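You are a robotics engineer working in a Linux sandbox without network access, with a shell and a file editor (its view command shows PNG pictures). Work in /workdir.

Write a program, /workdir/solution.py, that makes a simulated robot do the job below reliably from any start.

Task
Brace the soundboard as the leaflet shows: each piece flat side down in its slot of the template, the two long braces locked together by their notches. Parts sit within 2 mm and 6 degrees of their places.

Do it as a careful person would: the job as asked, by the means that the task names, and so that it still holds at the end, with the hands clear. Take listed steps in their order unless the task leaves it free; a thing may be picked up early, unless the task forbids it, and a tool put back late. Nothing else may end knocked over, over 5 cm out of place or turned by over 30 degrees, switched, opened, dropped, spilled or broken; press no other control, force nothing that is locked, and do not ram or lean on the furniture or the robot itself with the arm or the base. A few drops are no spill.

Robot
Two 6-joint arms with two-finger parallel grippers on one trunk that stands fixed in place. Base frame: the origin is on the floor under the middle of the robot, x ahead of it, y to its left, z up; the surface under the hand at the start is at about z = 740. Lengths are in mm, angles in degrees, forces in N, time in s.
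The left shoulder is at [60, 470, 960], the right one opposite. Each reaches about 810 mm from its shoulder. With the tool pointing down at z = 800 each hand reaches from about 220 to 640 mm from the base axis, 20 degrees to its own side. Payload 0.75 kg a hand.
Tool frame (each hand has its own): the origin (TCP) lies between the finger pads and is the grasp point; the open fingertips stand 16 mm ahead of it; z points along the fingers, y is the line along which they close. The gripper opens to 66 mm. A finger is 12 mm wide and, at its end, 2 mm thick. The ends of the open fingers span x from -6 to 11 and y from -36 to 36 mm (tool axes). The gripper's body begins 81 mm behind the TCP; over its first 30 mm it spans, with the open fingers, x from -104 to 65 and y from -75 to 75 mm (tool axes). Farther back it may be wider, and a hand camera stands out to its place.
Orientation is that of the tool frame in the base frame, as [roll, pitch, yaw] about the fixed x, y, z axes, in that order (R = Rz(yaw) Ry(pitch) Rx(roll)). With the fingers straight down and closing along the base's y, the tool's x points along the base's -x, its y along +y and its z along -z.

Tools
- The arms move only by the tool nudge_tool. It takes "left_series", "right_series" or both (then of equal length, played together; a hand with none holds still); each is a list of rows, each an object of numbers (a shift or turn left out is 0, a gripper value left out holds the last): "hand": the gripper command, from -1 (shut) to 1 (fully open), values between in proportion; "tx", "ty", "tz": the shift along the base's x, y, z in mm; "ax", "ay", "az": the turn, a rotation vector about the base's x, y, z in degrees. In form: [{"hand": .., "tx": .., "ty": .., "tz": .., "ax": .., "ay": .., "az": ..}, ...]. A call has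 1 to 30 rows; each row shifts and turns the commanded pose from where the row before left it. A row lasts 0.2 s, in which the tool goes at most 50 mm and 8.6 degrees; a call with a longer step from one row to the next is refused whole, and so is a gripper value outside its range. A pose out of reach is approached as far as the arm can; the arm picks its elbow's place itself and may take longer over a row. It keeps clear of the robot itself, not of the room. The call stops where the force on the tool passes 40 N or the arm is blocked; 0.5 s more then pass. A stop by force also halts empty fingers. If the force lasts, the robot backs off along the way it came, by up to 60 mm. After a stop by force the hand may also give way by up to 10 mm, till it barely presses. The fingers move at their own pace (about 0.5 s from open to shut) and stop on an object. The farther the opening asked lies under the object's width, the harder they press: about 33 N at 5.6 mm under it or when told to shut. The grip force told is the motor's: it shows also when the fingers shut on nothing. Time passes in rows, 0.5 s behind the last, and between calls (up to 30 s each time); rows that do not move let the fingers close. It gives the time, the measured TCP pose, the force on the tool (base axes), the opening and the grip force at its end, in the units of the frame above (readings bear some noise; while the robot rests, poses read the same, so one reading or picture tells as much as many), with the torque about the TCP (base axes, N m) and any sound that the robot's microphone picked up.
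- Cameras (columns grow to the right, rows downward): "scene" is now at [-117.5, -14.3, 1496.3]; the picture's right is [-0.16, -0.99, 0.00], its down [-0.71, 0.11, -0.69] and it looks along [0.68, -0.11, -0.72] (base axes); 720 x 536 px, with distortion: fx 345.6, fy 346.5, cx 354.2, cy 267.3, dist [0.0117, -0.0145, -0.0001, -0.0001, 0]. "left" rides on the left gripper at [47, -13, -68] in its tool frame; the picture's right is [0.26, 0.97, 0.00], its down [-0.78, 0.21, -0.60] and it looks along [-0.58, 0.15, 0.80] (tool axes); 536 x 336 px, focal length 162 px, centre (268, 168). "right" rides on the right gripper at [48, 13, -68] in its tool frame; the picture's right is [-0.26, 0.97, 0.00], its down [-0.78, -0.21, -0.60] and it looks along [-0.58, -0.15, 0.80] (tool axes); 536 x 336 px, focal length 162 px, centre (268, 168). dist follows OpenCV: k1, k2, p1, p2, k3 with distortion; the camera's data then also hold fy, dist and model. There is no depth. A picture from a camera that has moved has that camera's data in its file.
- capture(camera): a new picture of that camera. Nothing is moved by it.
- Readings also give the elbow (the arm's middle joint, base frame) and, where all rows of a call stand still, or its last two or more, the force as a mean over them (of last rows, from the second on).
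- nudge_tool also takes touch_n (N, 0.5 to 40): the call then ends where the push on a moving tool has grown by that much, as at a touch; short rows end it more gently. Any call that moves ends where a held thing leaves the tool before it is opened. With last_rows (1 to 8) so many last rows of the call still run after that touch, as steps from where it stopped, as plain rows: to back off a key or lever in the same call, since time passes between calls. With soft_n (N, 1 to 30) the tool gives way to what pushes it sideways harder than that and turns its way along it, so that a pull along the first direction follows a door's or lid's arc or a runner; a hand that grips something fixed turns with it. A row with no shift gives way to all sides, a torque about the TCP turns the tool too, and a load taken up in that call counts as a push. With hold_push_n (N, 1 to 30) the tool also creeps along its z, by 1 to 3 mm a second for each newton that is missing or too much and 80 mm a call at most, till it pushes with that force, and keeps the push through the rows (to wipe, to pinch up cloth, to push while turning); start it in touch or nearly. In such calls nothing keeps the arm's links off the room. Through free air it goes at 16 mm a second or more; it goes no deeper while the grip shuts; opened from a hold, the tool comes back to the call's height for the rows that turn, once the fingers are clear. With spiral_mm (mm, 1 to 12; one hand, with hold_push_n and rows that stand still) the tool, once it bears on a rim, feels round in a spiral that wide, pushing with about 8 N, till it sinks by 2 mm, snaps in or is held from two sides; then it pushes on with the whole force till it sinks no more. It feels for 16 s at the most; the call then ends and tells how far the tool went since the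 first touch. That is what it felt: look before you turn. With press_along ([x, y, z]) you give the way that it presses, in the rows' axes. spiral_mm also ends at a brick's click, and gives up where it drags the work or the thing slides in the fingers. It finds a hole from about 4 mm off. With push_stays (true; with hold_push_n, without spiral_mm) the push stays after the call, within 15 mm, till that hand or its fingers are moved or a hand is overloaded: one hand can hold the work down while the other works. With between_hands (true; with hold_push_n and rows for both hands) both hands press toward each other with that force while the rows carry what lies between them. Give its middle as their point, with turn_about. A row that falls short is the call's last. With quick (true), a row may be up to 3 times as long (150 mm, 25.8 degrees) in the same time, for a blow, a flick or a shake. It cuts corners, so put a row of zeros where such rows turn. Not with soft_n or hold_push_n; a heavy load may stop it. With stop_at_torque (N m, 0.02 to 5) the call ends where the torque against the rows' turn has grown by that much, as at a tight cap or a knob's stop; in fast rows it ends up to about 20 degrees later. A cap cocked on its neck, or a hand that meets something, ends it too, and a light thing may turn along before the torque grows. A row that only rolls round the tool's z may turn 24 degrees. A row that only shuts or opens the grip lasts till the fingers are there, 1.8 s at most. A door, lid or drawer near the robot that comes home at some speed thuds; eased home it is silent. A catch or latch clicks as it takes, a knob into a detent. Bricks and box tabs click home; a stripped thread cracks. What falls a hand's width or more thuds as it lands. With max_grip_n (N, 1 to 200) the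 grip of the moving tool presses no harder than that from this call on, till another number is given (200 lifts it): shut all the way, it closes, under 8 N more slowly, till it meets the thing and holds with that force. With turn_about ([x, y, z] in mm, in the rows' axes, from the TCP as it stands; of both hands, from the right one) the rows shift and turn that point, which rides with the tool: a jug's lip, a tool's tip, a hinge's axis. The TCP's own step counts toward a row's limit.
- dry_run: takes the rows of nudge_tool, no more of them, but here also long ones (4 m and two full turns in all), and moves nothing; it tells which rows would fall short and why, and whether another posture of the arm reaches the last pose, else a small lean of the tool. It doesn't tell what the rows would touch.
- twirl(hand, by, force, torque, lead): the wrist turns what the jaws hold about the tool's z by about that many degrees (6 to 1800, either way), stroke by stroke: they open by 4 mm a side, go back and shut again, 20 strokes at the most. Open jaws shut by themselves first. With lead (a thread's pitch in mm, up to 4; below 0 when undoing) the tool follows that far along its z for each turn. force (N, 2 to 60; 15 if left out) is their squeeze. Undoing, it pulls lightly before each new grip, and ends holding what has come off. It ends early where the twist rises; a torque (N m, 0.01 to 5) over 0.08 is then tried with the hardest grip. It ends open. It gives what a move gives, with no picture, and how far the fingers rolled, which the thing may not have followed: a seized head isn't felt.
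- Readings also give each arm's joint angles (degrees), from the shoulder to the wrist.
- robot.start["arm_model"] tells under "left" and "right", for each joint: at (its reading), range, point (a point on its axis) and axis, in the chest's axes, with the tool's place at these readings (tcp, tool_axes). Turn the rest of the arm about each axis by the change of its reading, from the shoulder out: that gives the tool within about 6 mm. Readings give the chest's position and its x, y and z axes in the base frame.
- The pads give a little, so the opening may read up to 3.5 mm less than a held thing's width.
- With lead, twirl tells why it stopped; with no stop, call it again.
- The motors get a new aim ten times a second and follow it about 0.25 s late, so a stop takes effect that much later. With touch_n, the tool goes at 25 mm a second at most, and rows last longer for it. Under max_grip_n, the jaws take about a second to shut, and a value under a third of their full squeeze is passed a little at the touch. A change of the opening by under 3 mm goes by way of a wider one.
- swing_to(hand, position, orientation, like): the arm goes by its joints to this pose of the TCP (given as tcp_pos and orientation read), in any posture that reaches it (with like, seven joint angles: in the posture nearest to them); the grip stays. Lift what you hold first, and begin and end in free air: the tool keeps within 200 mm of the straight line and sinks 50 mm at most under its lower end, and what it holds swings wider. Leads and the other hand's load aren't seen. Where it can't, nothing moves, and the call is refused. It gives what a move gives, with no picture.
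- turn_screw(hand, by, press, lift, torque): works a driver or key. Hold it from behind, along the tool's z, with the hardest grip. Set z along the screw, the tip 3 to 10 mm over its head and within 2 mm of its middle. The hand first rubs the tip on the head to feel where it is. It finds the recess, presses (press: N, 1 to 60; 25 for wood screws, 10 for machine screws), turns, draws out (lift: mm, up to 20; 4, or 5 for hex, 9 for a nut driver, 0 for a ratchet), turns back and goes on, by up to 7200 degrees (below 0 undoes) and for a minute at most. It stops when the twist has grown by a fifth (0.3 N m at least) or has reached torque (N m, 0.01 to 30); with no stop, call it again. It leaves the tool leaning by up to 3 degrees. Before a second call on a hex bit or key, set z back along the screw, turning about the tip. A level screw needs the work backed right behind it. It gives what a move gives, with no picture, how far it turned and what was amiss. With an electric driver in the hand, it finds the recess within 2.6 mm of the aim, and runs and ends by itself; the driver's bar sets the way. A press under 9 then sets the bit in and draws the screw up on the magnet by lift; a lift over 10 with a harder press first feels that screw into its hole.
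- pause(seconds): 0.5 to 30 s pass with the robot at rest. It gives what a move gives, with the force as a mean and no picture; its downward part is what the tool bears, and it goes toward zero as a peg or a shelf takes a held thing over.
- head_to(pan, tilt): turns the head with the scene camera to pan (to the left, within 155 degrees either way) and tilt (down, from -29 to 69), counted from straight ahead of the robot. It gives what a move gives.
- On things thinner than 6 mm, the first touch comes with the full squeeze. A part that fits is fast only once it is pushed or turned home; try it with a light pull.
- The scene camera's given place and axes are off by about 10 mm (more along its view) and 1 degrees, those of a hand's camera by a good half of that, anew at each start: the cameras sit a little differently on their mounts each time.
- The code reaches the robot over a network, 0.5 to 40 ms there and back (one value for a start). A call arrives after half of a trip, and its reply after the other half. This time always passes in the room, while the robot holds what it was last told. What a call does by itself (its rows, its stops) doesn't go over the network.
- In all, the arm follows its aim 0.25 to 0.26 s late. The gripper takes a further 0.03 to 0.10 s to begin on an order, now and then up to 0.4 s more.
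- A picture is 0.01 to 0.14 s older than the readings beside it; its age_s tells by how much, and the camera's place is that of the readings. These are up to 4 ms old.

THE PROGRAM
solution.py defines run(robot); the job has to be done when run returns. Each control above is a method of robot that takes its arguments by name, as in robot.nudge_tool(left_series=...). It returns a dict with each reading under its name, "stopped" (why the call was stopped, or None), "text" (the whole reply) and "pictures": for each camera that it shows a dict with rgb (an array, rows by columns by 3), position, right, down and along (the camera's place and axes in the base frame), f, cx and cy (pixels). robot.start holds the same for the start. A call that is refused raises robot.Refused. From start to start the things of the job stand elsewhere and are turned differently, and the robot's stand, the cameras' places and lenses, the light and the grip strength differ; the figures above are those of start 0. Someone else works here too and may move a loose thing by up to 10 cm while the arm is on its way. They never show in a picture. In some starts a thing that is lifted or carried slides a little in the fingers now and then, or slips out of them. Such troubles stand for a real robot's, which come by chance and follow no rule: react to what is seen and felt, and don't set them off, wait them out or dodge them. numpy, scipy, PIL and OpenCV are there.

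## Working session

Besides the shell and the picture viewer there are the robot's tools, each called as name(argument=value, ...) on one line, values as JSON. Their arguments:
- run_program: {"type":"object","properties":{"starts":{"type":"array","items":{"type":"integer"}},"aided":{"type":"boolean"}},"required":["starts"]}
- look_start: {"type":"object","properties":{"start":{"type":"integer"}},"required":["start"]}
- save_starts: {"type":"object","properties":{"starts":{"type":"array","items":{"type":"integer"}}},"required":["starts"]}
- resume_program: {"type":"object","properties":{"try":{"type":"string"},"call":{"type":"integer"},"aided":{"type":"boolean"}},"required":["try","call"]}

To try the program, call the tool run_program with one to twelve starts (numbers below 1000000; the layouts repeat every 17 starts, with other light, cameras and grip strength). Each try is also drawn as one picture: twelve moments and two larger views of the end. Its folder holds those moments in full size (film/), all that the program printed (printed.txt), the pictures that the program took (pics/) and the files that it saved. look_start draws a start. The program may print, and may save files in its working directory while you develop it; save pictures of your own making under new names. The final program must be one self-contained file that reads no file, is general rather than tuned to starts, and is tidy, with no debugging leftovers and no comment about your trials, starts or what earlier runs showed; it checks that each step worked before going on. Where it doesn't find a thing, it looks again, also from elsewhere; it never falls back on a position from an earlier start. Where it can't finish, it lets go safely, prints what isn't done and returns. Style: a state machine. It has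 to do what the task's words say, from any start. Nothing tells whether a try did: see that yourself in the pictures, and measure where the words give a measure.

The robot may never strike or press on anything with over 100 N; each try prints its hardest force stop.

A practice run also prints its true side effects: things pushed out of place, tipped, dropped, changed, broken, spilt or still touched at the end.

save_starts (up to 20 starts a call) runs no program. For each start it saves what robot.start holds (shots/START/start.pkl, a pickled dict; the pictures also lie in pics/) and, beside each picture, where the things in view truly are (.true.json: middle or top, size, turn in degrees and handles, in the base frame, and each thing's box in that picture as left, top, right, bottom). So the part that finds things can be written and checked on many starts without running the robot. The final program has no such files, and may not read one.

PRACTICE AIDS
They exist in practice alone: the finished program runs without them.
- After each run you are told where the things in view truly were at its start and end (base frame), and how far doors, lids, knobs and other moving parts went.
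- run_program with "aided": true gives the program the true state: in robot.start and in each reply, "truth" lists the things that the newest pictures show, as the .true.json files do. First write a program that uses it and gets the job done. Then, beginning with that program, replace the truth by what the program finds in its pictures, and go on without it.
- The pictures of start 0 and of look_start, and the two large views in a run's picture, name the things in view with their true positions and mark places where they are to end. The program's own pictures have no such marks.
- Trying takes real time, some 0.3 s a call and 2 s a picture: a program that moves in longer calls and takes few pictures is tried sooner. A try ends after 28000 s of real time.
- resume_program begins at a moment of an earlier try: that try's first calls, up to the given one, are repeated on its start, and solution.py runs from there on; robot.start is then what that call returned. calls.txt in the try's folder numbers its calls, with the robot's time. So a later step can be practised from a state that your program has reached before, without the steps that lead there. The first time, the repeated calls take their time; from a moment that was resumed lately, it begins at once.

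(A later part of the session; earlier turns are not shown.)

```bash
cd /workdir; cat src/k_skill.py
```

```text
# ----------------------------------------------------------------------------
# Finding out exactly how a piece lies
# ----------------------------------------------------------------------------

LYING = spread_of(4, 4, 0.7, 1, 0.3, 4)
ANYHOW = spread_of(4, 4, 4, 8, 5, 5)
IN_HAND = spread_of(3, 0.4, 1.5, 0.8, 3, 0.5)
IN_SLOT = spread_of(2, 2, 2, 5, 2, 2)


class Lost(Trouble):
    """A piece isn't where it was thought to be."""

    def __init__(self, piece):
        super().__init__(f"the {piece.kind} isn't where it should be")


def measure(rig, piece, views, expected, spread):
    """The piece's pose by these views, searched for about the expected one."""
    shape, others = piece.shape, rig.neighbours(piece)
    fit = Fit(shape, views, expected, expected, spread, others)
    for seed in range(2):
        if fit.share > 0.85:
            break
        start = settle(shape, views, expected, spread * (1 + 2 * seed), seed=seed)[0]
        fit = max(fit, Fit(shape, views, start, expected, spread, others), key=lambda each: each.worth)
    return fit


def sure(fit, piece):
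    if fit.share < 0.55:
        raise Lost(piece)
    return fit


def another_view(rig, piece, spread, views):
    """These views and, where there is a place for it, one more from elsewhere."""
    arm = rig.nearest(piece.pose[:3, 3])
    rig.park(rig.other(arm))
    view = rig.view_of(arm, piece, spread, lambda camera: all(norm(camera.eye - other.eye) > 70 for other in views))
    return views + [view] if view else views


def credible(fit, ground):
    """Whether much of the outline shows in two views, round something of wood that is no mere label on the board."""
    shape, hits = fit.shape, sorted(map(len, fit.hits))
    underside = apply(fit.pose, shape.bulk[::2])
    return (fit.worth > 0.72 and hits[-2:][0] > 0.35 * len(shape.points) and shape.merit(fit.views, fit.pose[None])[0] > 0.3
            and np.median(underside[:, 2] - ground.floor[ground.cells(underside)]) > -3)


def hunt(rig, piece, places):
    """Look closely for a piece over these places, however it may lie; whether it is there."""
    views, fits = [], []
    for _ in range(3):
        views = another_view(rig, piece, ANYHOW, views)
    for piece.posture in () if not views else (None, HALF_FALLEN, FALLEN) if piece.shape.small else (None,):
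        found = candidates(piece.shape, views + [rig.scene], places, stances(piece.shape), 4)
        fits += [measure(rig, piece, views, pose, ANYHOW) for pose, _ in found]
    for rank, fit in enumerate(sorted(fits, key=lambda fit: -fit.worth)):
        piece.pose, piece.posture = fit.pose, fit.shape if fit.shape in (HALF_FALLEN, FALLEN) else None
        if not rank and fit.worth > 0.8 and not credible(fit, rig.ground):
            views = another_view(rig, piece, fit.spread, views)
            fit = measure(rig, piece, views, fit.pose, ANYHOW)
        if credible(fit, rig.ground):
            piece.pose, piece.views = fit.pose, views
            return True
    return False


def from_the_side(piece, camera):
    x, y, z = apply(inverse(piece.pose), camera.eye)
    return abs(y) > max(0.6 * z, 1.2 * abs(x))


def examine(rig, piece):
    """Look closely at a piece that stands upright; of a long brace, find which way it lies."""
    arm, notch = rig.nearest(piece.pose[:3, 3]), piece.shape.notch
    rig.park(rig.other(arm))
    view = rig.view_of(arm, piece, LYING, lambda camera: not notch or from_the_side(piece, camera))
    if not view:
        raise Lost(piece)
    fits = [measure(rig, piece, [view], piece.pose @ turn("z", yaw), LYING) for yaw in ((0, 180) if notch else (0,))]
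    fit = sure(max(fits, key=lambda each: each.worth), piece)
    piece.pose, piece.views = fit.pose, [view]
    if notch and not any(other.told_apart for other in rig.pieces):
        tell_apart(rig, piece, arm, fit.views[0])


def tell_apart(rig, piece, arm, view):
    """See whether this long brace has its notch on top or below; the other one is of the other kind."""
    def shows_notch(camera):
        return from_the_side(piece, camera) and camera.sees(notch_pixels(camera, piece.pose)).all()

    if not shows_notch(view):
        view = rig.view_of(arm, piece, LYING, shows_notch)
        if not view:
            raise Trouble("the notch can't be looked at")
        view = sure(measure(rig, piece, [view], piece.pose, spread_of(*[0.01] * 6)), piece).views[0]
    above, below = notch_contrasts(view, piece.pose)
    for other in rig.pieces:
        if other.shape.notch:
            other.kind = "notched long brace" if (above > below) == (other is piece) else "lapped long brace"
            other.told_apart = True


def inspect(rig, arm, second_view=lambda spread: None):
    """Measure how the piece lies in the hand, by the hand's own camera and a second view."""
    piece, own = arm.load, rig.look(arm)
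    arm.adopt(own)
    expected = piece.pose = arm.pose @ arm.hold
    fit = measure(rig, piece, [own], expected, IN_HAND)
    view = second_view(fit.spread)
    if view:
        fit = measure(rig, piece, [own, view], expected, IN_HAND)
    arm.adopt(sure(fit, piece).views[0])
    piece.pose, arm.hold = fit.pose, inverse(arm.pose) @ fit.pose


def seated(rig, piece, goal, views, most_roll):
    """Whether a piece lies flat on the floor of its slot; more views are taken till that is clear."""
    for more in (2, 1, 0):
        fit = measure(rig, piece, views, goal, IN_SLOT)
        along, across, heights, roll = misfit(piece.shape, fit.pose, goal)
        debug_check(piece, fit, goal, max(along, across), heights)
        clear = fit.share > 0.55 and (piece.shape.blur(fit.spread) < 0.75 or not more)
        if clear and max(along, across) < 1.8 and heights[-1] < 1.4 and roll < most_roll:
            piece.pose = goal
            return True
        if more:
            views = another_view(rig, piece, fit.spread if fit.share > 0.55 else IN_SLOT, views)
    piece.pose, piece.views = sure(fit, piece).pose, views
    return False


# ----------------------------------------------------------------------------
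# Handling a piece
# ----------------------------------------------------------------------------

def come_over(rig, piece, arm, tool):
    """Bring a hand over its place on a piece, and measure the piece again with that hand's own camera."""
    rig.park(rig.other(arm))
    rig.travel(arm, raised(piece.pose @ tool, 30))
    spread = ANYHOW if piece.views[1:] else LYING
    fit = sure(measure(rig, piece, piece.views + [rig.look(arm)], piece.pose, spread), piece)
    if len(fit.hits[-1]) < 0.5 * fit.shown[-1]:
        raise Lost(piece)
    arm.adopt(fit.views[-1])
    piece.pose, piece.views = fit.pose, []


def close_on(rig, piece, grip, approach):
    """Lower the fingers from over a piece, and shut them on it."""
    arm, tool, relief = grip.arm, piece.pose @ approach.tool, rig.relief(piece)
    arm.set_fingers(approach.opening)
    sunk = max(-relief.over(relief.known, apply(tool, finger_points(approach.opening))).min(), 0)
    arm.glide(tool @ shift(z=-16) if grip.last_lean else raised(tool, 16), within=1.5)
    arm.glide(raised(tool, sunk), pace=4, within=0.9 if grip.low else 1.3, tries=3)
    if sunk:
        arm.press([(tool, NO_FORCE, 3), (tool, 1.5 * DOWN, 2)])
    debug("grasp", rig, arm, tool)
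    if not -2.3 < arm.astray(tool)[2] - sunk < (1.6 if grip.low else 3):
        raise Trouble(f"the fingers don't get to their place on the {piece.kind}")
    arm.set_fingers(0)
    arm.span = grip.span
    if not arm.grips():
        raise Trouble(f"the fingers missed the {piece.kind}")


def take(rig, piece, move):
    grip, arm = move.grip, move.grip.arm
    come_over(rig, piece, arm, move.approach.tool)
    close_on(rig, piece, grip, move.approach)
    seen = offset(move.approach.tool, inverse(piece.pose) @ arm.pose)
    arm.load, arm.hold = piece, inverse(grip.pose @ twist(seen * [1, 0, 1, 0, 1, 0]))
    if piece.posture is HALF_FALLEN:
        piece.posture = None
    arm.rise(15)


def steady(rig, piece, arm, stations):
    """Hold a piece upright in its slot while the other hand works at these poses; whether there was room for that."""
    way = Planner(rig, piece, piece.slot).steadying(arm, stations)
    path = way and rig.route(arm, raised(piece.pose @ way[1].tool, 30), rig.relief())
    if path:
        arm.move(path)
        arm.adopt(rig.look(arm))
        close_on(rig, piece, *way)
    return bool(path)


def withdraw(arm):
    arm.rise(22)
    arm.set_fingers(FULLY_OPEN)


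def let_go(arm, pose=None):
    """Open the fingers on a piece that will come to rest at this pose."""
    arm.set_fingers(arm.span + LEAVING_GAP)
    if arm.load:
        debug("opened", arm.rig, arm, pose)
        arm.load.pose, arm.load = pose, None


def set_down(rig, move):
    arm, piece = move.grip.arm, move.grip.arm.load
    tool = move.goal @ tipped(piece.shape, move.lean) @ inverse(arm.hold)
    rig.park(rig.other(arm))
    rig.travel(arm, raised(tool, 14))
    arm.adopt(rig.look(arm))
    arm.glide(raised(tool, 6), pace=3, within=1.5)
    arm.press([(tool, NO_FORCE, 7), (tool, 2.5 * DOWN, 4)])
    debug("down", rig, arm, move.goal)
    arm.ease()
    let_go(arm, move.goal)
    if piece.shape.fallen and move.lean:
        piece.pose, piece.posture = move.goal @ piece.shape.standing_at, None
    if move.lean:
        arm.glide(arm.pose @ shift(z=-12), pace=2)
    withdraw(arm)


def press_home(rig, piece, goal, arm, touch):
    """Bear on a piece that is nearly in its slot with the shut fingertips, and draw it the rest of the way."""
    come_over(rig, piece, arm, touch.tool)
    tool = piece.pose @ touch.tool
    step = (apply(goal, touch.spot) - apply(piece.pose, touch.spot)) * [1, 1, 0]
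    if misfit(piece.shape, piece.pose, goal)[3] > 10:
        step = 0.65 * (step @ goal[:3, 1]) * goal[:3, 1]
    arm.set_fingers(0)
    arm.glide(raised(tool, 5), pace=4, within=1)
    arm.press([(tool, NO_FORCE, 6), (tool, 2.5 * DOWN, 3)])
    debug("touch", rig, arm, tool)
    force = 2.5 * DOWN
    if norm(step) > 0.6:
        force = arm.slide(tool, arm.astray(tool) * [1, 1, 0] + step + 0.8 * unit(step), unit(step), force)
    arm.press([(arm.pushing[0], force + 4.5 * DOWN, 4)])
    debug("drawn", rig, arm, tool)
    arm.ease()
    withdraw(arm)


class Insertion:
    """Dips a corner of a piece into its slot, slides it into the slot's corner, and lays the piece flat."""

    def __init__(self, rig, move, attempt):
        self.rig, self.arm, self.goal, self.last_lean = rig, move.grip.arm, move.goal, move.lean
        self.shape, self.attempt, self.steadied = self.arm.load.shape, attempt, False
        relief = rig.relief()
        rooms = {way: self.room(way, relief) for way in dips(self.shape, inverse(self.arm.hold), move.lean)}
        ways = [way for way in rooms if rooms[way] > 2] or [way for way in rooms if rooms[way] > -3]
        if not ways:
            raise Trouble(f"the {self.arm.load.kind} can't be put in from this grip")
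        pointing = 0 if self.shape.thin else (self.goal @ inverse(self.arm.hold))[:3, 2] @ self.goal[:3, 0]
        ways.sort(key=lambda way: -min(rooms[way], 25) - 40 * pointing * np.sign(way[1]))
        if self.shape.notch == "down":
            ways = [max(ways, key=lambda way: norm(self.tool(*way)[:3, 3] - shoulder(rig.other(self.arm).side)))]
        self.lean, self.pitch = ways[attempt % len(ways)]
        self.along, self.across = np.copysign(1, self.pitch) * self.goal[:3, 0], -np.sign(self.lean) * self.goal[:3, 1]
        self.stations = [self.tool(lean, self.pitch, height=height) for lean in (self.lean, move.lean) for height in (0, 23)]
        self.arm.goal = self.goal  # debug

    def room(self, way, relief):
        """The room that this way of dipping leaves the joints; less where the fingers come close to other pieces."""
        low, high = self.tool(*way, (1, 1), 1), self.tool(*way, (2, 2), 13)
        close = relief.over(relief.known, apply(low, finger_points(self.arm.opening + 3))).min() < -0.5
        return min(self.arm.solve(low)[1], self.arm.solve(high)[1], 1 if close else np.inf)

    def tool(self, lean, pitch, inward=(0, 0), height=0.0):
        """The tool's pose with the piece tipped, and that far from touching the slot's end and its side."""
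        end, side = inward + SLOT_DEPTH * np.tan(np.abs([pitch, lean]) * DEG) - SLOT_PLAY
        at = shift(-np.sign(pitch) * end, np.sign(lean) * side, height)
        return self.goal @ at @ tipped(self.shape, lean, pitch) @ inverse(self.arm.hold)

    def hover(self, inward, rim):
        """Bring the piece over the rim, and measure it there."""
        rig, arm = self.rig, self.arm
        rig.park(rig.other(arm))
        rig.travel(arm, self.tool(self.lean, self.pitch, inward, rim + 7))
        inspect(rig, arm, lambda spread: rig.view_of(rig.other(arm), arm.load, spread, stations=self.stations))

    def land(self, inward, rim, floor, weights):
        """Lower the piece with the least weight that gets it down, and slide it to the side.
        Gives the pose and the force that hold it there."""
        arm = self.arm
        arm.glide(self.tool(self.lean, self.pitch, inward, rim + 3), pace=3, within=0.8)
        debug("hover", self.rig, arm, self.goal)
        if self.shape.thin:
            arm.contact = apply(arm.hold, low_corner(self.shape, self.lean, self.pitch))
        down, step = self.tool(self.lean, self.pitch, inward, floor), inward[1] * self.across
        stations = [(down, NO_FORCE, int(rim - floor) + 5)]
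        for weight in weights:
            arm.press(stations + [(down, weight * DOWN, 3)])
            debug("landed", self.rig, arm, self.goal)
            stations = []
            if arm.astray(down)[2] < 0.5:
                break
        return arm.slid(down, step), arm.slide(down, step + 0.2 * self.across, self.across, weight * DOWN)

    def lay_thin(self):
        """Lead one end into the slot's end. The piece then turns flat between the fingers as they come down."""
        self.hover((3.5, 2.2), SLOT_DEPTH)
        arm, force = self.arm, self.land((3.5, 2.2), SLOT_DEPTH, 0.3, (0.5, 1.2, 2))[1]
        level = self.tool(0, self.pitch, (3.5, 0))
        arm.press([(level, force + 1.5 * self.across, 6)])
        force = arm.slide(level, 3.7 * self.along, self.along, force)
        if not arm.grips():
            raise Trouble(f"the {arm.load.kind} has turned over in the fingers")
        arm.contact = FINGERTIP
        tool = self.tool(0, self.pitch, (THIN_DIP * np.tan(abs(self.pitch) * DEG / 2), 0))
        tool = raised(tool, FLOOR_Z + SLOT_DEPTH - apply(tool, finger_points(arm.opening))[:, 2].min())
        force = force * [1, 1, 0] + 4 * DOWN + 2 * self.along
        arm.press([(tool, force, 9), (tool, force + 2 * DOWN, 3)])
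        debug("flat", self.rig, arm, tool @ arm.hold)

    def into_corner(self):
        self.hover((3, 1.8), SLOT_DEPTH)
        arm, (beside_wall, force) = self.arm, self.land((3, 1.8), SLOT_DEPTH, 0.3, [3])
        force = arm.slide(beside_wall, 3.2 * self.along, self.along, force)
        flat = self.tool(self.last_lean and self.lean, 0)
        if self.last_lean:
            arm.press([(flat, force + 2 * DOWN, 8), (flat, 4 * DOWN + (force @ self.across + 1) * self.across, 3)])
        else:
            arm.press([(flat, force + 2 * DOWN + self.along + 1.5 * self.across, 8), (flat, 6 * DOWN, 3)])
        debug("flat", self.rig, arm, self.goal)
        if not self.is_in():
            raise Trouble(f"the {arm.load.kind} didn't go in")

    def over_notch(self):
        """Lead the lapped brace into the other's notch, feel along till its own takes, and work it down."""
        rig, arm = self.rig, self.arm
        self.hover((0, 1.2), 2 * NOTCH_DEPTH)
        self.steadied = self.attempt < 3 and steady(rig, rig.long_brace("up"), rig.other(arm), self.stations)
        beside_wall, force = self.land((0, 1.2), 2 * NOTCH_DEPTH, 2, [2])

        def sunk():
            return arm.astray(beside_wall)[2] < 2.7

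        for along in (0, 1.2, -1.2, 2.4, -2.4, 0):
            if not sunk():
                way = np.sign(along - arm.astray(beside_wall) @ self.along) * self.along
                arm.slide(beside_wall, along * self.along, way, force, sunk)
        if not sunk():
            raise Trouble("the notches don't meet")
        flat = self.tool(0, 0)
        ways = (-0.6 * self.across, self.along, 0.6 * self.across, -self.along)
        arm.press([(flat, 5 * DOWN + 1.5 * self.across, 8)]
                  + [(arm.slid(flat, way), 4 * DOWN + (5 if self.steadied else 3) * way, 4) for way in ways] + [(flat, 6 * DOWN, 3)])
        debug("flat", rig, arm, self.goal)

    def is_in(self):
        """Whether the low edge is seen inside the slot, so that the piece may be let go."""
        rig, arm = self.rig, self.arm
        inspect(rig, arm, lambda spread: rig.look(rig.other(arm)))
        debug("seen", rig, arm, self.goal)
        along, across, heights, _ = misfit(self.shape, arm.load.pose, self.goal)
        if self.last_lean:
            return heights[0] < 1.4 and heights[1] < 2.2 and along < 2.2 and across < 1.8 + abs(self.last_lean) / 25
        return heights[-1] < 2 and across < 1.8 and along < 3.5

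    def tip_back(self):
        """Open the fingers on a piece that leans, and tip it upright with the one that it leans on."""
        arm = self.arm
        arm.ease()
        let_go(arm, self.goal)
        arm.glide(raised(arm.slid(arm.pose, -0.19 * abs(self.lean) * self.across), 4), pace=2)

    def run(self):
        arm = self.arm
        if self.shape.thin:
            self.lay_thin()
        elif self.shape.notch == "down":
            self.over_notch()
        else:
            self.into_corner()
        if self.last_lean:
            self.tip_back()
        else:
            arm.ease()
            let_go(arm, self.goal)
        withdraw(arm)
        if self.steadied:
            let_go(self.rig.other(arm))
            withdraw(self.rig.other(arm))
```

```bash
cd /workdir; cat src/j_plan.py
```

```text
# ----------------------------------------------------------------------------
# Choosing a hand and a grip. What one grip can't carry to its slot is set down
# on the way, where either hand can take it again.
# ----------------------------------------------------------------------------

TAKING_GAP, NARROW_GAP, LEAVING_GAP = 13.0, 8.0, 5.0
DIP, THIN_DIP = 3.0, 12.0
RELAY_COST = 3.0
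PITCHES = (-24, -12, 0, 10, 20, 28, 35, 41, 46, 50)
# Where the arm can't reach with a small piece upright, it lets it go leaning, and the piece falls back by itself
LAST_LEANS = (0, 13.5, 17, 20, 23, 26, 29, 32)

# The tool's pose in the piece's frame before the fingers close, their opening, and their lean against the piece
Approach = namedtuple("Approach", "tool opening lean")
# The slot is None for a stop on the way; the goal is the piece's pose there, and it is let go with that lean
Move = namedtuple("Move", "grip approach slot goal lean")
# A spot on a piece's top, and the tool's pose with its shut fingertips there, both in the piece's frame
Touch = namedtuple("Touch", "spot tool")


class Grip:
    """How a hand holds a piece, by its sides or by its ends: the tool's pose in the piece's frame.
    A low grip reaches down to the piece's foot; only a thin piece can be put in its slot from one."""

    def __init__(self, arm, shape, along, heading, pitch, low=False, height=5.5):
        self.arm, self.shape, self.along, self.heading, self.pitch = arm, shape, along, heading, pitch
        by_ends, self.low, self.last_lean = heading % 180 > 0, low or shape.thin, 0
        self.span, self.inserts = shape.length if by_ends else shape.width, not low
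        self.may_skew = shape.small and not by_ends and (low or pitch < 30)
        self.tip = np.array([along, 3 * np.sin(heading * DEG), (1.2 if self.low else height) + 5 * abs(np.sin(pitch * DEG))])
        self.pose = tool_pose(self.tip, heading, pitch)
        handy = 0.5 * shape.length if shape.thin or low else 0.2 * shape.length - 3.5
        self.cost = ((pitch - 8) / 28) ** 2 + (along / handy) ** 2 + low + by_ends

    def leans(self, roll):
        """The leans against a piece with this roll that the fingers may come with."""
        if self.shape.thin and abs(roll) > 25:
            return -0.45 * roll, -0.6 * roll
        return (0,) if self.low else (0, -10, 10, -18, 18, -25, 25, -31, 31)

    def approach(self, skew, lean, gap):
        """A piece may be taken askew: the closing fingers bring it into line."""
        deeper = shift(z=-self.shape.thin * self.span / 2 * abs(np.tan(lean * DEG)))
        tool = deeper @ shift(*self.tip) @ turn("z", skew) @ turn("x", lean) @ shift(*-self.tip) @ self.pose
        return Approach(tool, round((self.span + 17 * abs(np.sin(skew * DEG))) / np.cos(skew * DEG) + gap), lean)


class EdgeGrip(Grip):
    """A thin piece that leans steeply is held by its faces at the upper edge, and later left to fall flat."""

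    def __init__(self, arm, shape, along, heading, pitch, side):
        super().__init__(arm, shape, along, heading, pitch, True)
        self.span, self.last_lean = shape.height, 55 * side
        self.tip = np.array([along, side * (shape.width / 2 - 7), shape.height / 2])
        self.pose = shift(*self.tip) @ turn("x", -90 * side) @ tool_pose((0, 0, 0), heading, pitch)

    def leans(self, roll):
        return np.sign(roll) * np.array([0, 10, 18])


class TurningGrip(Grip):
    """A fallen piece is held by its ends, with the fingers pointing toward its flat side, to be turned upright."""

    def __init__(self, arm, shape, heading, pitch):
        super().__init__(arm, shape, 0, heading, pitch, True)
        self.tip[1], self.inserts, self.cost = 2 - shape.width / 2, True, 0
        self.pose = tool_pose(self.tip, heading, pitch)


def grips_for(arm, shape, roll):
    if shape.fallen:
        return ([Grip(arm, shape, *way, True) for way in product((-4, 4), (0, 180), PITCHES)]
                + [TurningGrip(arm, shape, 180 + 90 * sign, sign * pitch) for sign in (1, -1) for pitch in (28, 32, 36, 41)])
    alongs = ((-40, -20, 0) if shape.notch else (-8, 0, 8) if shape.small
              else (-30, -20, -10, 0, 10, 20, 30) if shape.thin else (-24, -12, 0, 12, 24))
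    grips = [Grip(arm, shape, *way) for way in product(alongs, (0, 180), PITCHES)]
    if shape.small:
        grips += [Grip(arm, shape, *way, True) for way in product((-16, -8, 0, 8, 16), (0, 180), PITCHES[5:])]
        grips += [Grip(arm, shape, 0, *way, True) for way in product((90, 270), PITCHES[4:8])]
    if shape.thin and abs(roll) > 36:
        grips += [EdgeGrip(arm, shape, *way, np.sign(roll)) for way in product(alongs, (0, 180), PITCHES[:6])]
    return grips


def roll_of(pose):
    return np.arcsin(pose[2, 1]) / DEG


def low_corner(shape, lean, pitch):
    return np.array([np.sign(pitch) * shape.length / 2, -np.sign(lean) * shape.width / 2, 0])


def tipped(shape, lean=0.0, pitch=0.0):
    """A piece tipped onto the edge or the corner that the two turns bring down."""
    corner = low_corner(shape, lean, pitch)
    return shift(*corner) @ turn("x", lean) @ turn("y", pitch) @ shift(*-corner)


def misfit(shape, pose, goal):
    """How far a piece's lower corners are off their places along and across, their heights, lowest first, and its roll."""
    corners, local = shape.corners[::2], inverse(goal) @ pose
    miss = apply(local, corners) - corners
    return *abs(miss[:, :2]).max(0), np.sort(miss[:, 2]), abs(roll_of(local))


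def dips(shape, tool, last_lean):
    """The leans and pitches that bring one corner of a held piece down first."""
    lean = 8.0 if shape.notch == "down" else np.arctan((2.0 if shape.thin else 1.3) / (shape.width - 1.6)) / DEG
    leans = [np.sign(last_lean) * max(lean, abs(last_lean))] if last_lean else [lean, -lean]
    if shape.thin:
        levers = [(end, shape.length / 2 - end * apply(tool, FINGERTIP)[0]) for end in (1, -1)]
        pitches = [end * np.arcsin(THIN_DIP / lever) / DEG for end, lever in levers if lever > 0.33 * shape.length]
    else:
        pitches = [0] if shape.notch == "down" else np.array([DIP, -DIP]) / shape.length / DEG
    return [(lean, pitch) for lean in leans for pitch in pitches]


class Planner:
    """Finds the cheapest next move of a piece toward a slot; shunned are grips that have failed."""

    def __init__(self, rig, piece, slot, shunned=()):
        self.rig, self.piece, self.slot = rig, piece, None if piece.shape.fallen else slot
        self.shape = shape = piece.shape
        self.relief = rig.relief(piece)
        self.grips = [grip for arm in rig.arms for grip in grips_for(arm, shape, roll_of(piece.pose))]
        for grip, failed in product(self.grips, shunned):
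            if failed.arm is grip.arm and abs(failed.along - grip.along) < 11:
                grip.cost += 1 + (failed.pitch == grip.pitch)
        self.goals = [rig.template.slot(slot) @ turn("z", yaw) for yaw in ((0,) if shape.notch else (0, 180))]
        self.ends = {grip: (self.standing_up if shape.fallen else self.inserting)(grip) if grip.inserts else (np.inf, None, 0)
                     for grip in self.grips}

    def awkwardness(self, arm, tool, opening, slack=0.5):
        """The cost of a pose of the tool; the fingertips may be planned into what is known by the slack."""
        room, relief = arm.solve(tool)[1], self.relief
        if room < 1:
            return np.inf
        fingers, wider = (apply(tool, finger_points(opening + more)) for more in (0, 6))
        over_body = relief.over(relief.near, apply(tool, body_points(arm.side))).min()
        if relief.over(relief.known, fingers).min() < -slack or over_body < 5:
            return np.inf
        crowded = (relief.over(relief.likely, fingers) < -0.5).sum() + 0.5 * (relief.over(relief.likely, wider) < -0.5).sum()
        return 6 / room + 8 / over_body + (0.08 if self.shape.thin else 0.02) * crowded

    def taking(self, grip, pose, square=False):
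        """The least cost of taking the piece at a pose, and the approach for it."""
        shape, roll = self.shape, roll_of(pose)
        slotted = FLOOR_Z - 1.5 < pose[2, 3] < FLOOR_Z + SLOT_DEPTH - 0.5 or abs(roll) > 8
        skews = (0, -15, 15, -30, 30, -45, 45) if grip.may_skew and not (square or slotted) else (0,)
        leans = (0,) if square else grip.leans(roll)
        best = np.inf, None
        for cost, skew, lean, gap in sorted(((skew / 25) ** 2 + (lean / 10) ** 2 + extra, skew, lean, gap) for skew in skews
                                            for lean in leans for gap, extra in ((TAKING_GAP, 0), (NARROW_GAP, 2))):
            if cost < best[0]:
                approach = grip.approach(skew, lean, gap)
                slack = (shape.height - 2.2 if shape.thin else 0.5 + 0.1 * abs(roll)) + 0.15 * abs(lean)
                cost += self.awkwardness(grip.arm, pose @ approach.tool, approach.opening, slack)
                best = min(best, (cost, approach), key=first)
        return best

    def inserting(self, grip):
        """The least cost of putting the piece in its slot, the goal, and the lean that it takes."""
        shape, best = self.shape, (np.inf, None, 0)
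        for lean in np.outer(LAST_LEANS, (1, -1)).flat if shape.small else (0,):
            for goal in self.goals:
                for way in dips(shape, grip.pose, 0) if shape.thin else [(lean, 0)]:
                    cost = (max(abs(lean) - 9, 0) / 6) ** 2 + (way[1] / 20) ** 2
                    if cost < best[0]:
                        cost += self.awkwardness(grip.arm, goal @ tipped(shape, *way) @ grip.pose, grip.span + LEAVING_GAP)
                        best = min(best, (cost, goal, lean), key=first)
        return best

    def standing_up(self, grip):
        """The least cost of tipping a fallen piece up onto its flat side, its pose before that, and the lean."""
        goals = [place @ inverse(self.shape.standing_at) for place in self.resting_places]
        return min([(np.inf, None, 0)] + [
            (((90 - lean) / 20) ** 2 + self.awkwardness(grip.arm, goal @ tipped(self.shape, lean) @ grip.pose, grip.span + LEAVING_GAP),
             goal, lean) for goal in goals for lean in (68, 76)], key=first)

    @cached_property
    def resting_places(self):
        """Poses on the bench before the board, or on the template, where the piece would lie flat."""
        shape, ground, places = self.shape, self.rig.ground, []
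        for x, y, yaw in product(range(-200, 121, 40), (-190, -120, -90, -60), range(0, shape.yaws, 45)):
            pose = self.rig.template.pose @ flat_pose(x, y, 0, yaw)
            cells = ground.cells(apply(pose, shape.bulk * (1 + 5 / shape.high)))
            heights = self.relief.likely[cells] - SLOT_DEPTH * ground.slots[cells]
            top = heights.max()
            if (top in (BENCH_Z, FLOOR_Z + SLOT_DEPTH) and ground.bench[cells].all()
                    and (heights == top).mean() > (0.75 if shape.thin else 0.99)):
                places.append(raised(pose, top - FLOOR_Z))
        return places

    def stops(self, takes):
        """The moves to a resting place with one of these (cost, grip, approach), and their costs as far as the slot."""
        onward = [grip for grip in self.grips if self.ends[grip][0] < np.inf]
        for place in self.resting_places:
            rest = min((grip.cost + self.ends[grip][0] + self.taking(grip, place, True)[0] for grip in onward), default=np.inf)
            for cost, grip, approach in takes if rest < np.inf else []:
                tool = place @ tipped(self.shape, grip.last_lean) @ grip.pose
                cost += RELAY_COST + rest + self.awkwardness(grip.arm, tool, grip.span + LEAVING_GAP)
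                yield cost, Move(grip, approach, None, place, grip.last_lean)

    def takes(self):
        """The ways to take the piece where it is: cost, grip and approach."""
        ways = [(grip, *self.taking(grip, self.piece.pose)) for grip in self.grips]
        return [(cost + grip.cost, grip, approach) for grip, cost, approach in ways if cost < np.inf]

    def best(self):
        """The cost and the move, or None for it."""
        takes, moves = self.takes(), [(np.inf, None)]
        moves += [(cost + self.ends[grip][0], Move(grip, approach, self.slot, *self.ends[grip][1:]))
                  for cost, grip, approach in takes if not (self.shape.thin and approach.lean)]
        if min(map(first, moves)) > RELAY_COST + min(map(first, takes), default=np.inf):
            moves += self.stops(takes)
        return min(moves, key=first)

    def touching(self):
        """For a piece that is nearly in its slot: its goal, a hand and a touch to press it home with; else None."""
        shape, pose, ways = self.shape, self.piece.pose, [(np.inf, None)]
        goal = min(self.goals, key=lambda goal: misfit(shape, pose, goal)[0])
        along, across, heights, roll = misfit(shape, pose, goal)
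        if shape.fallen or along > 6 or across > 4.5 or heights[0] > (1.5 if shape.thin else 4) or roll > 29:
            return None
        x = 0.2 * shape.length * np.clip(pose[2, 0] * shape.length / 2, -1, 1)
        if shape.notch:
            x = NOTCH_AT if shape.notch == "down" else x * (abs(x - NOTCH_AT) > 14)
        spot = np.array([x, 0, shape.top(x)])
        for arm in self.rig.arms:
            bearing = np.arctan2(*(apply(pose, spot) - shoulder(arm.side))[1::-1]) / DEG
            for pitch in (10, 18, 26, 34, 42):
                tool = tool_pose(apply(pose, spot), bearing, pitch) @ shift(-TIP_HALF_WIDTH)
                cost = (pitch / 20) ** 2 + self.awkwardness(arm, tool, 0)
                ways.append((cost, (goal, arm, Touch(spot, inverse(pose) @ tool))))
        return min(ways, key=first)[1]

    def aside(self, move=None):
        """The move that sets the piece down, from the grip of the move that is under way if there is one; or None."""
        takes = [(0, move.grip, move.approach)] if move else self.takes()
        return min([(np.inf, None), *self.stops(takes)], key=first)[1]

    def steadying(self, arm, stations):
        """A grip near an end of the piece, and the approach, clear of the other hand at these poses; or None."""
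        other, ways = self.rig.other(arm).solid(stations), [(np.inf, None)]
        for way in product((-135, -120, -105, 105, 120, 135), (0, 180), range(-32, 44, 3)):
            grip = Grip(arm, self.shape, *way, True)
            approach = grip.approach(0, 0, TAKING_GAP)
            tool = self.piece.pose @ approach.tool
            cost = grip.cost + self.awkwardness(arm, tool, approach.opening, SLOT_DEPTH)
            if cost < np.inf:
                apart = other.query(np.vstack([apply(raised(tool, height), arm.points()) for height in (0, 30)]))[0].min()
                if apart > HANDS_APART - 4:
                    ways.append((cost + 80 / apart + 20 / self.shape.top(grip.along), (grip, approach)))
        return min(ways, key=first)[1]
```

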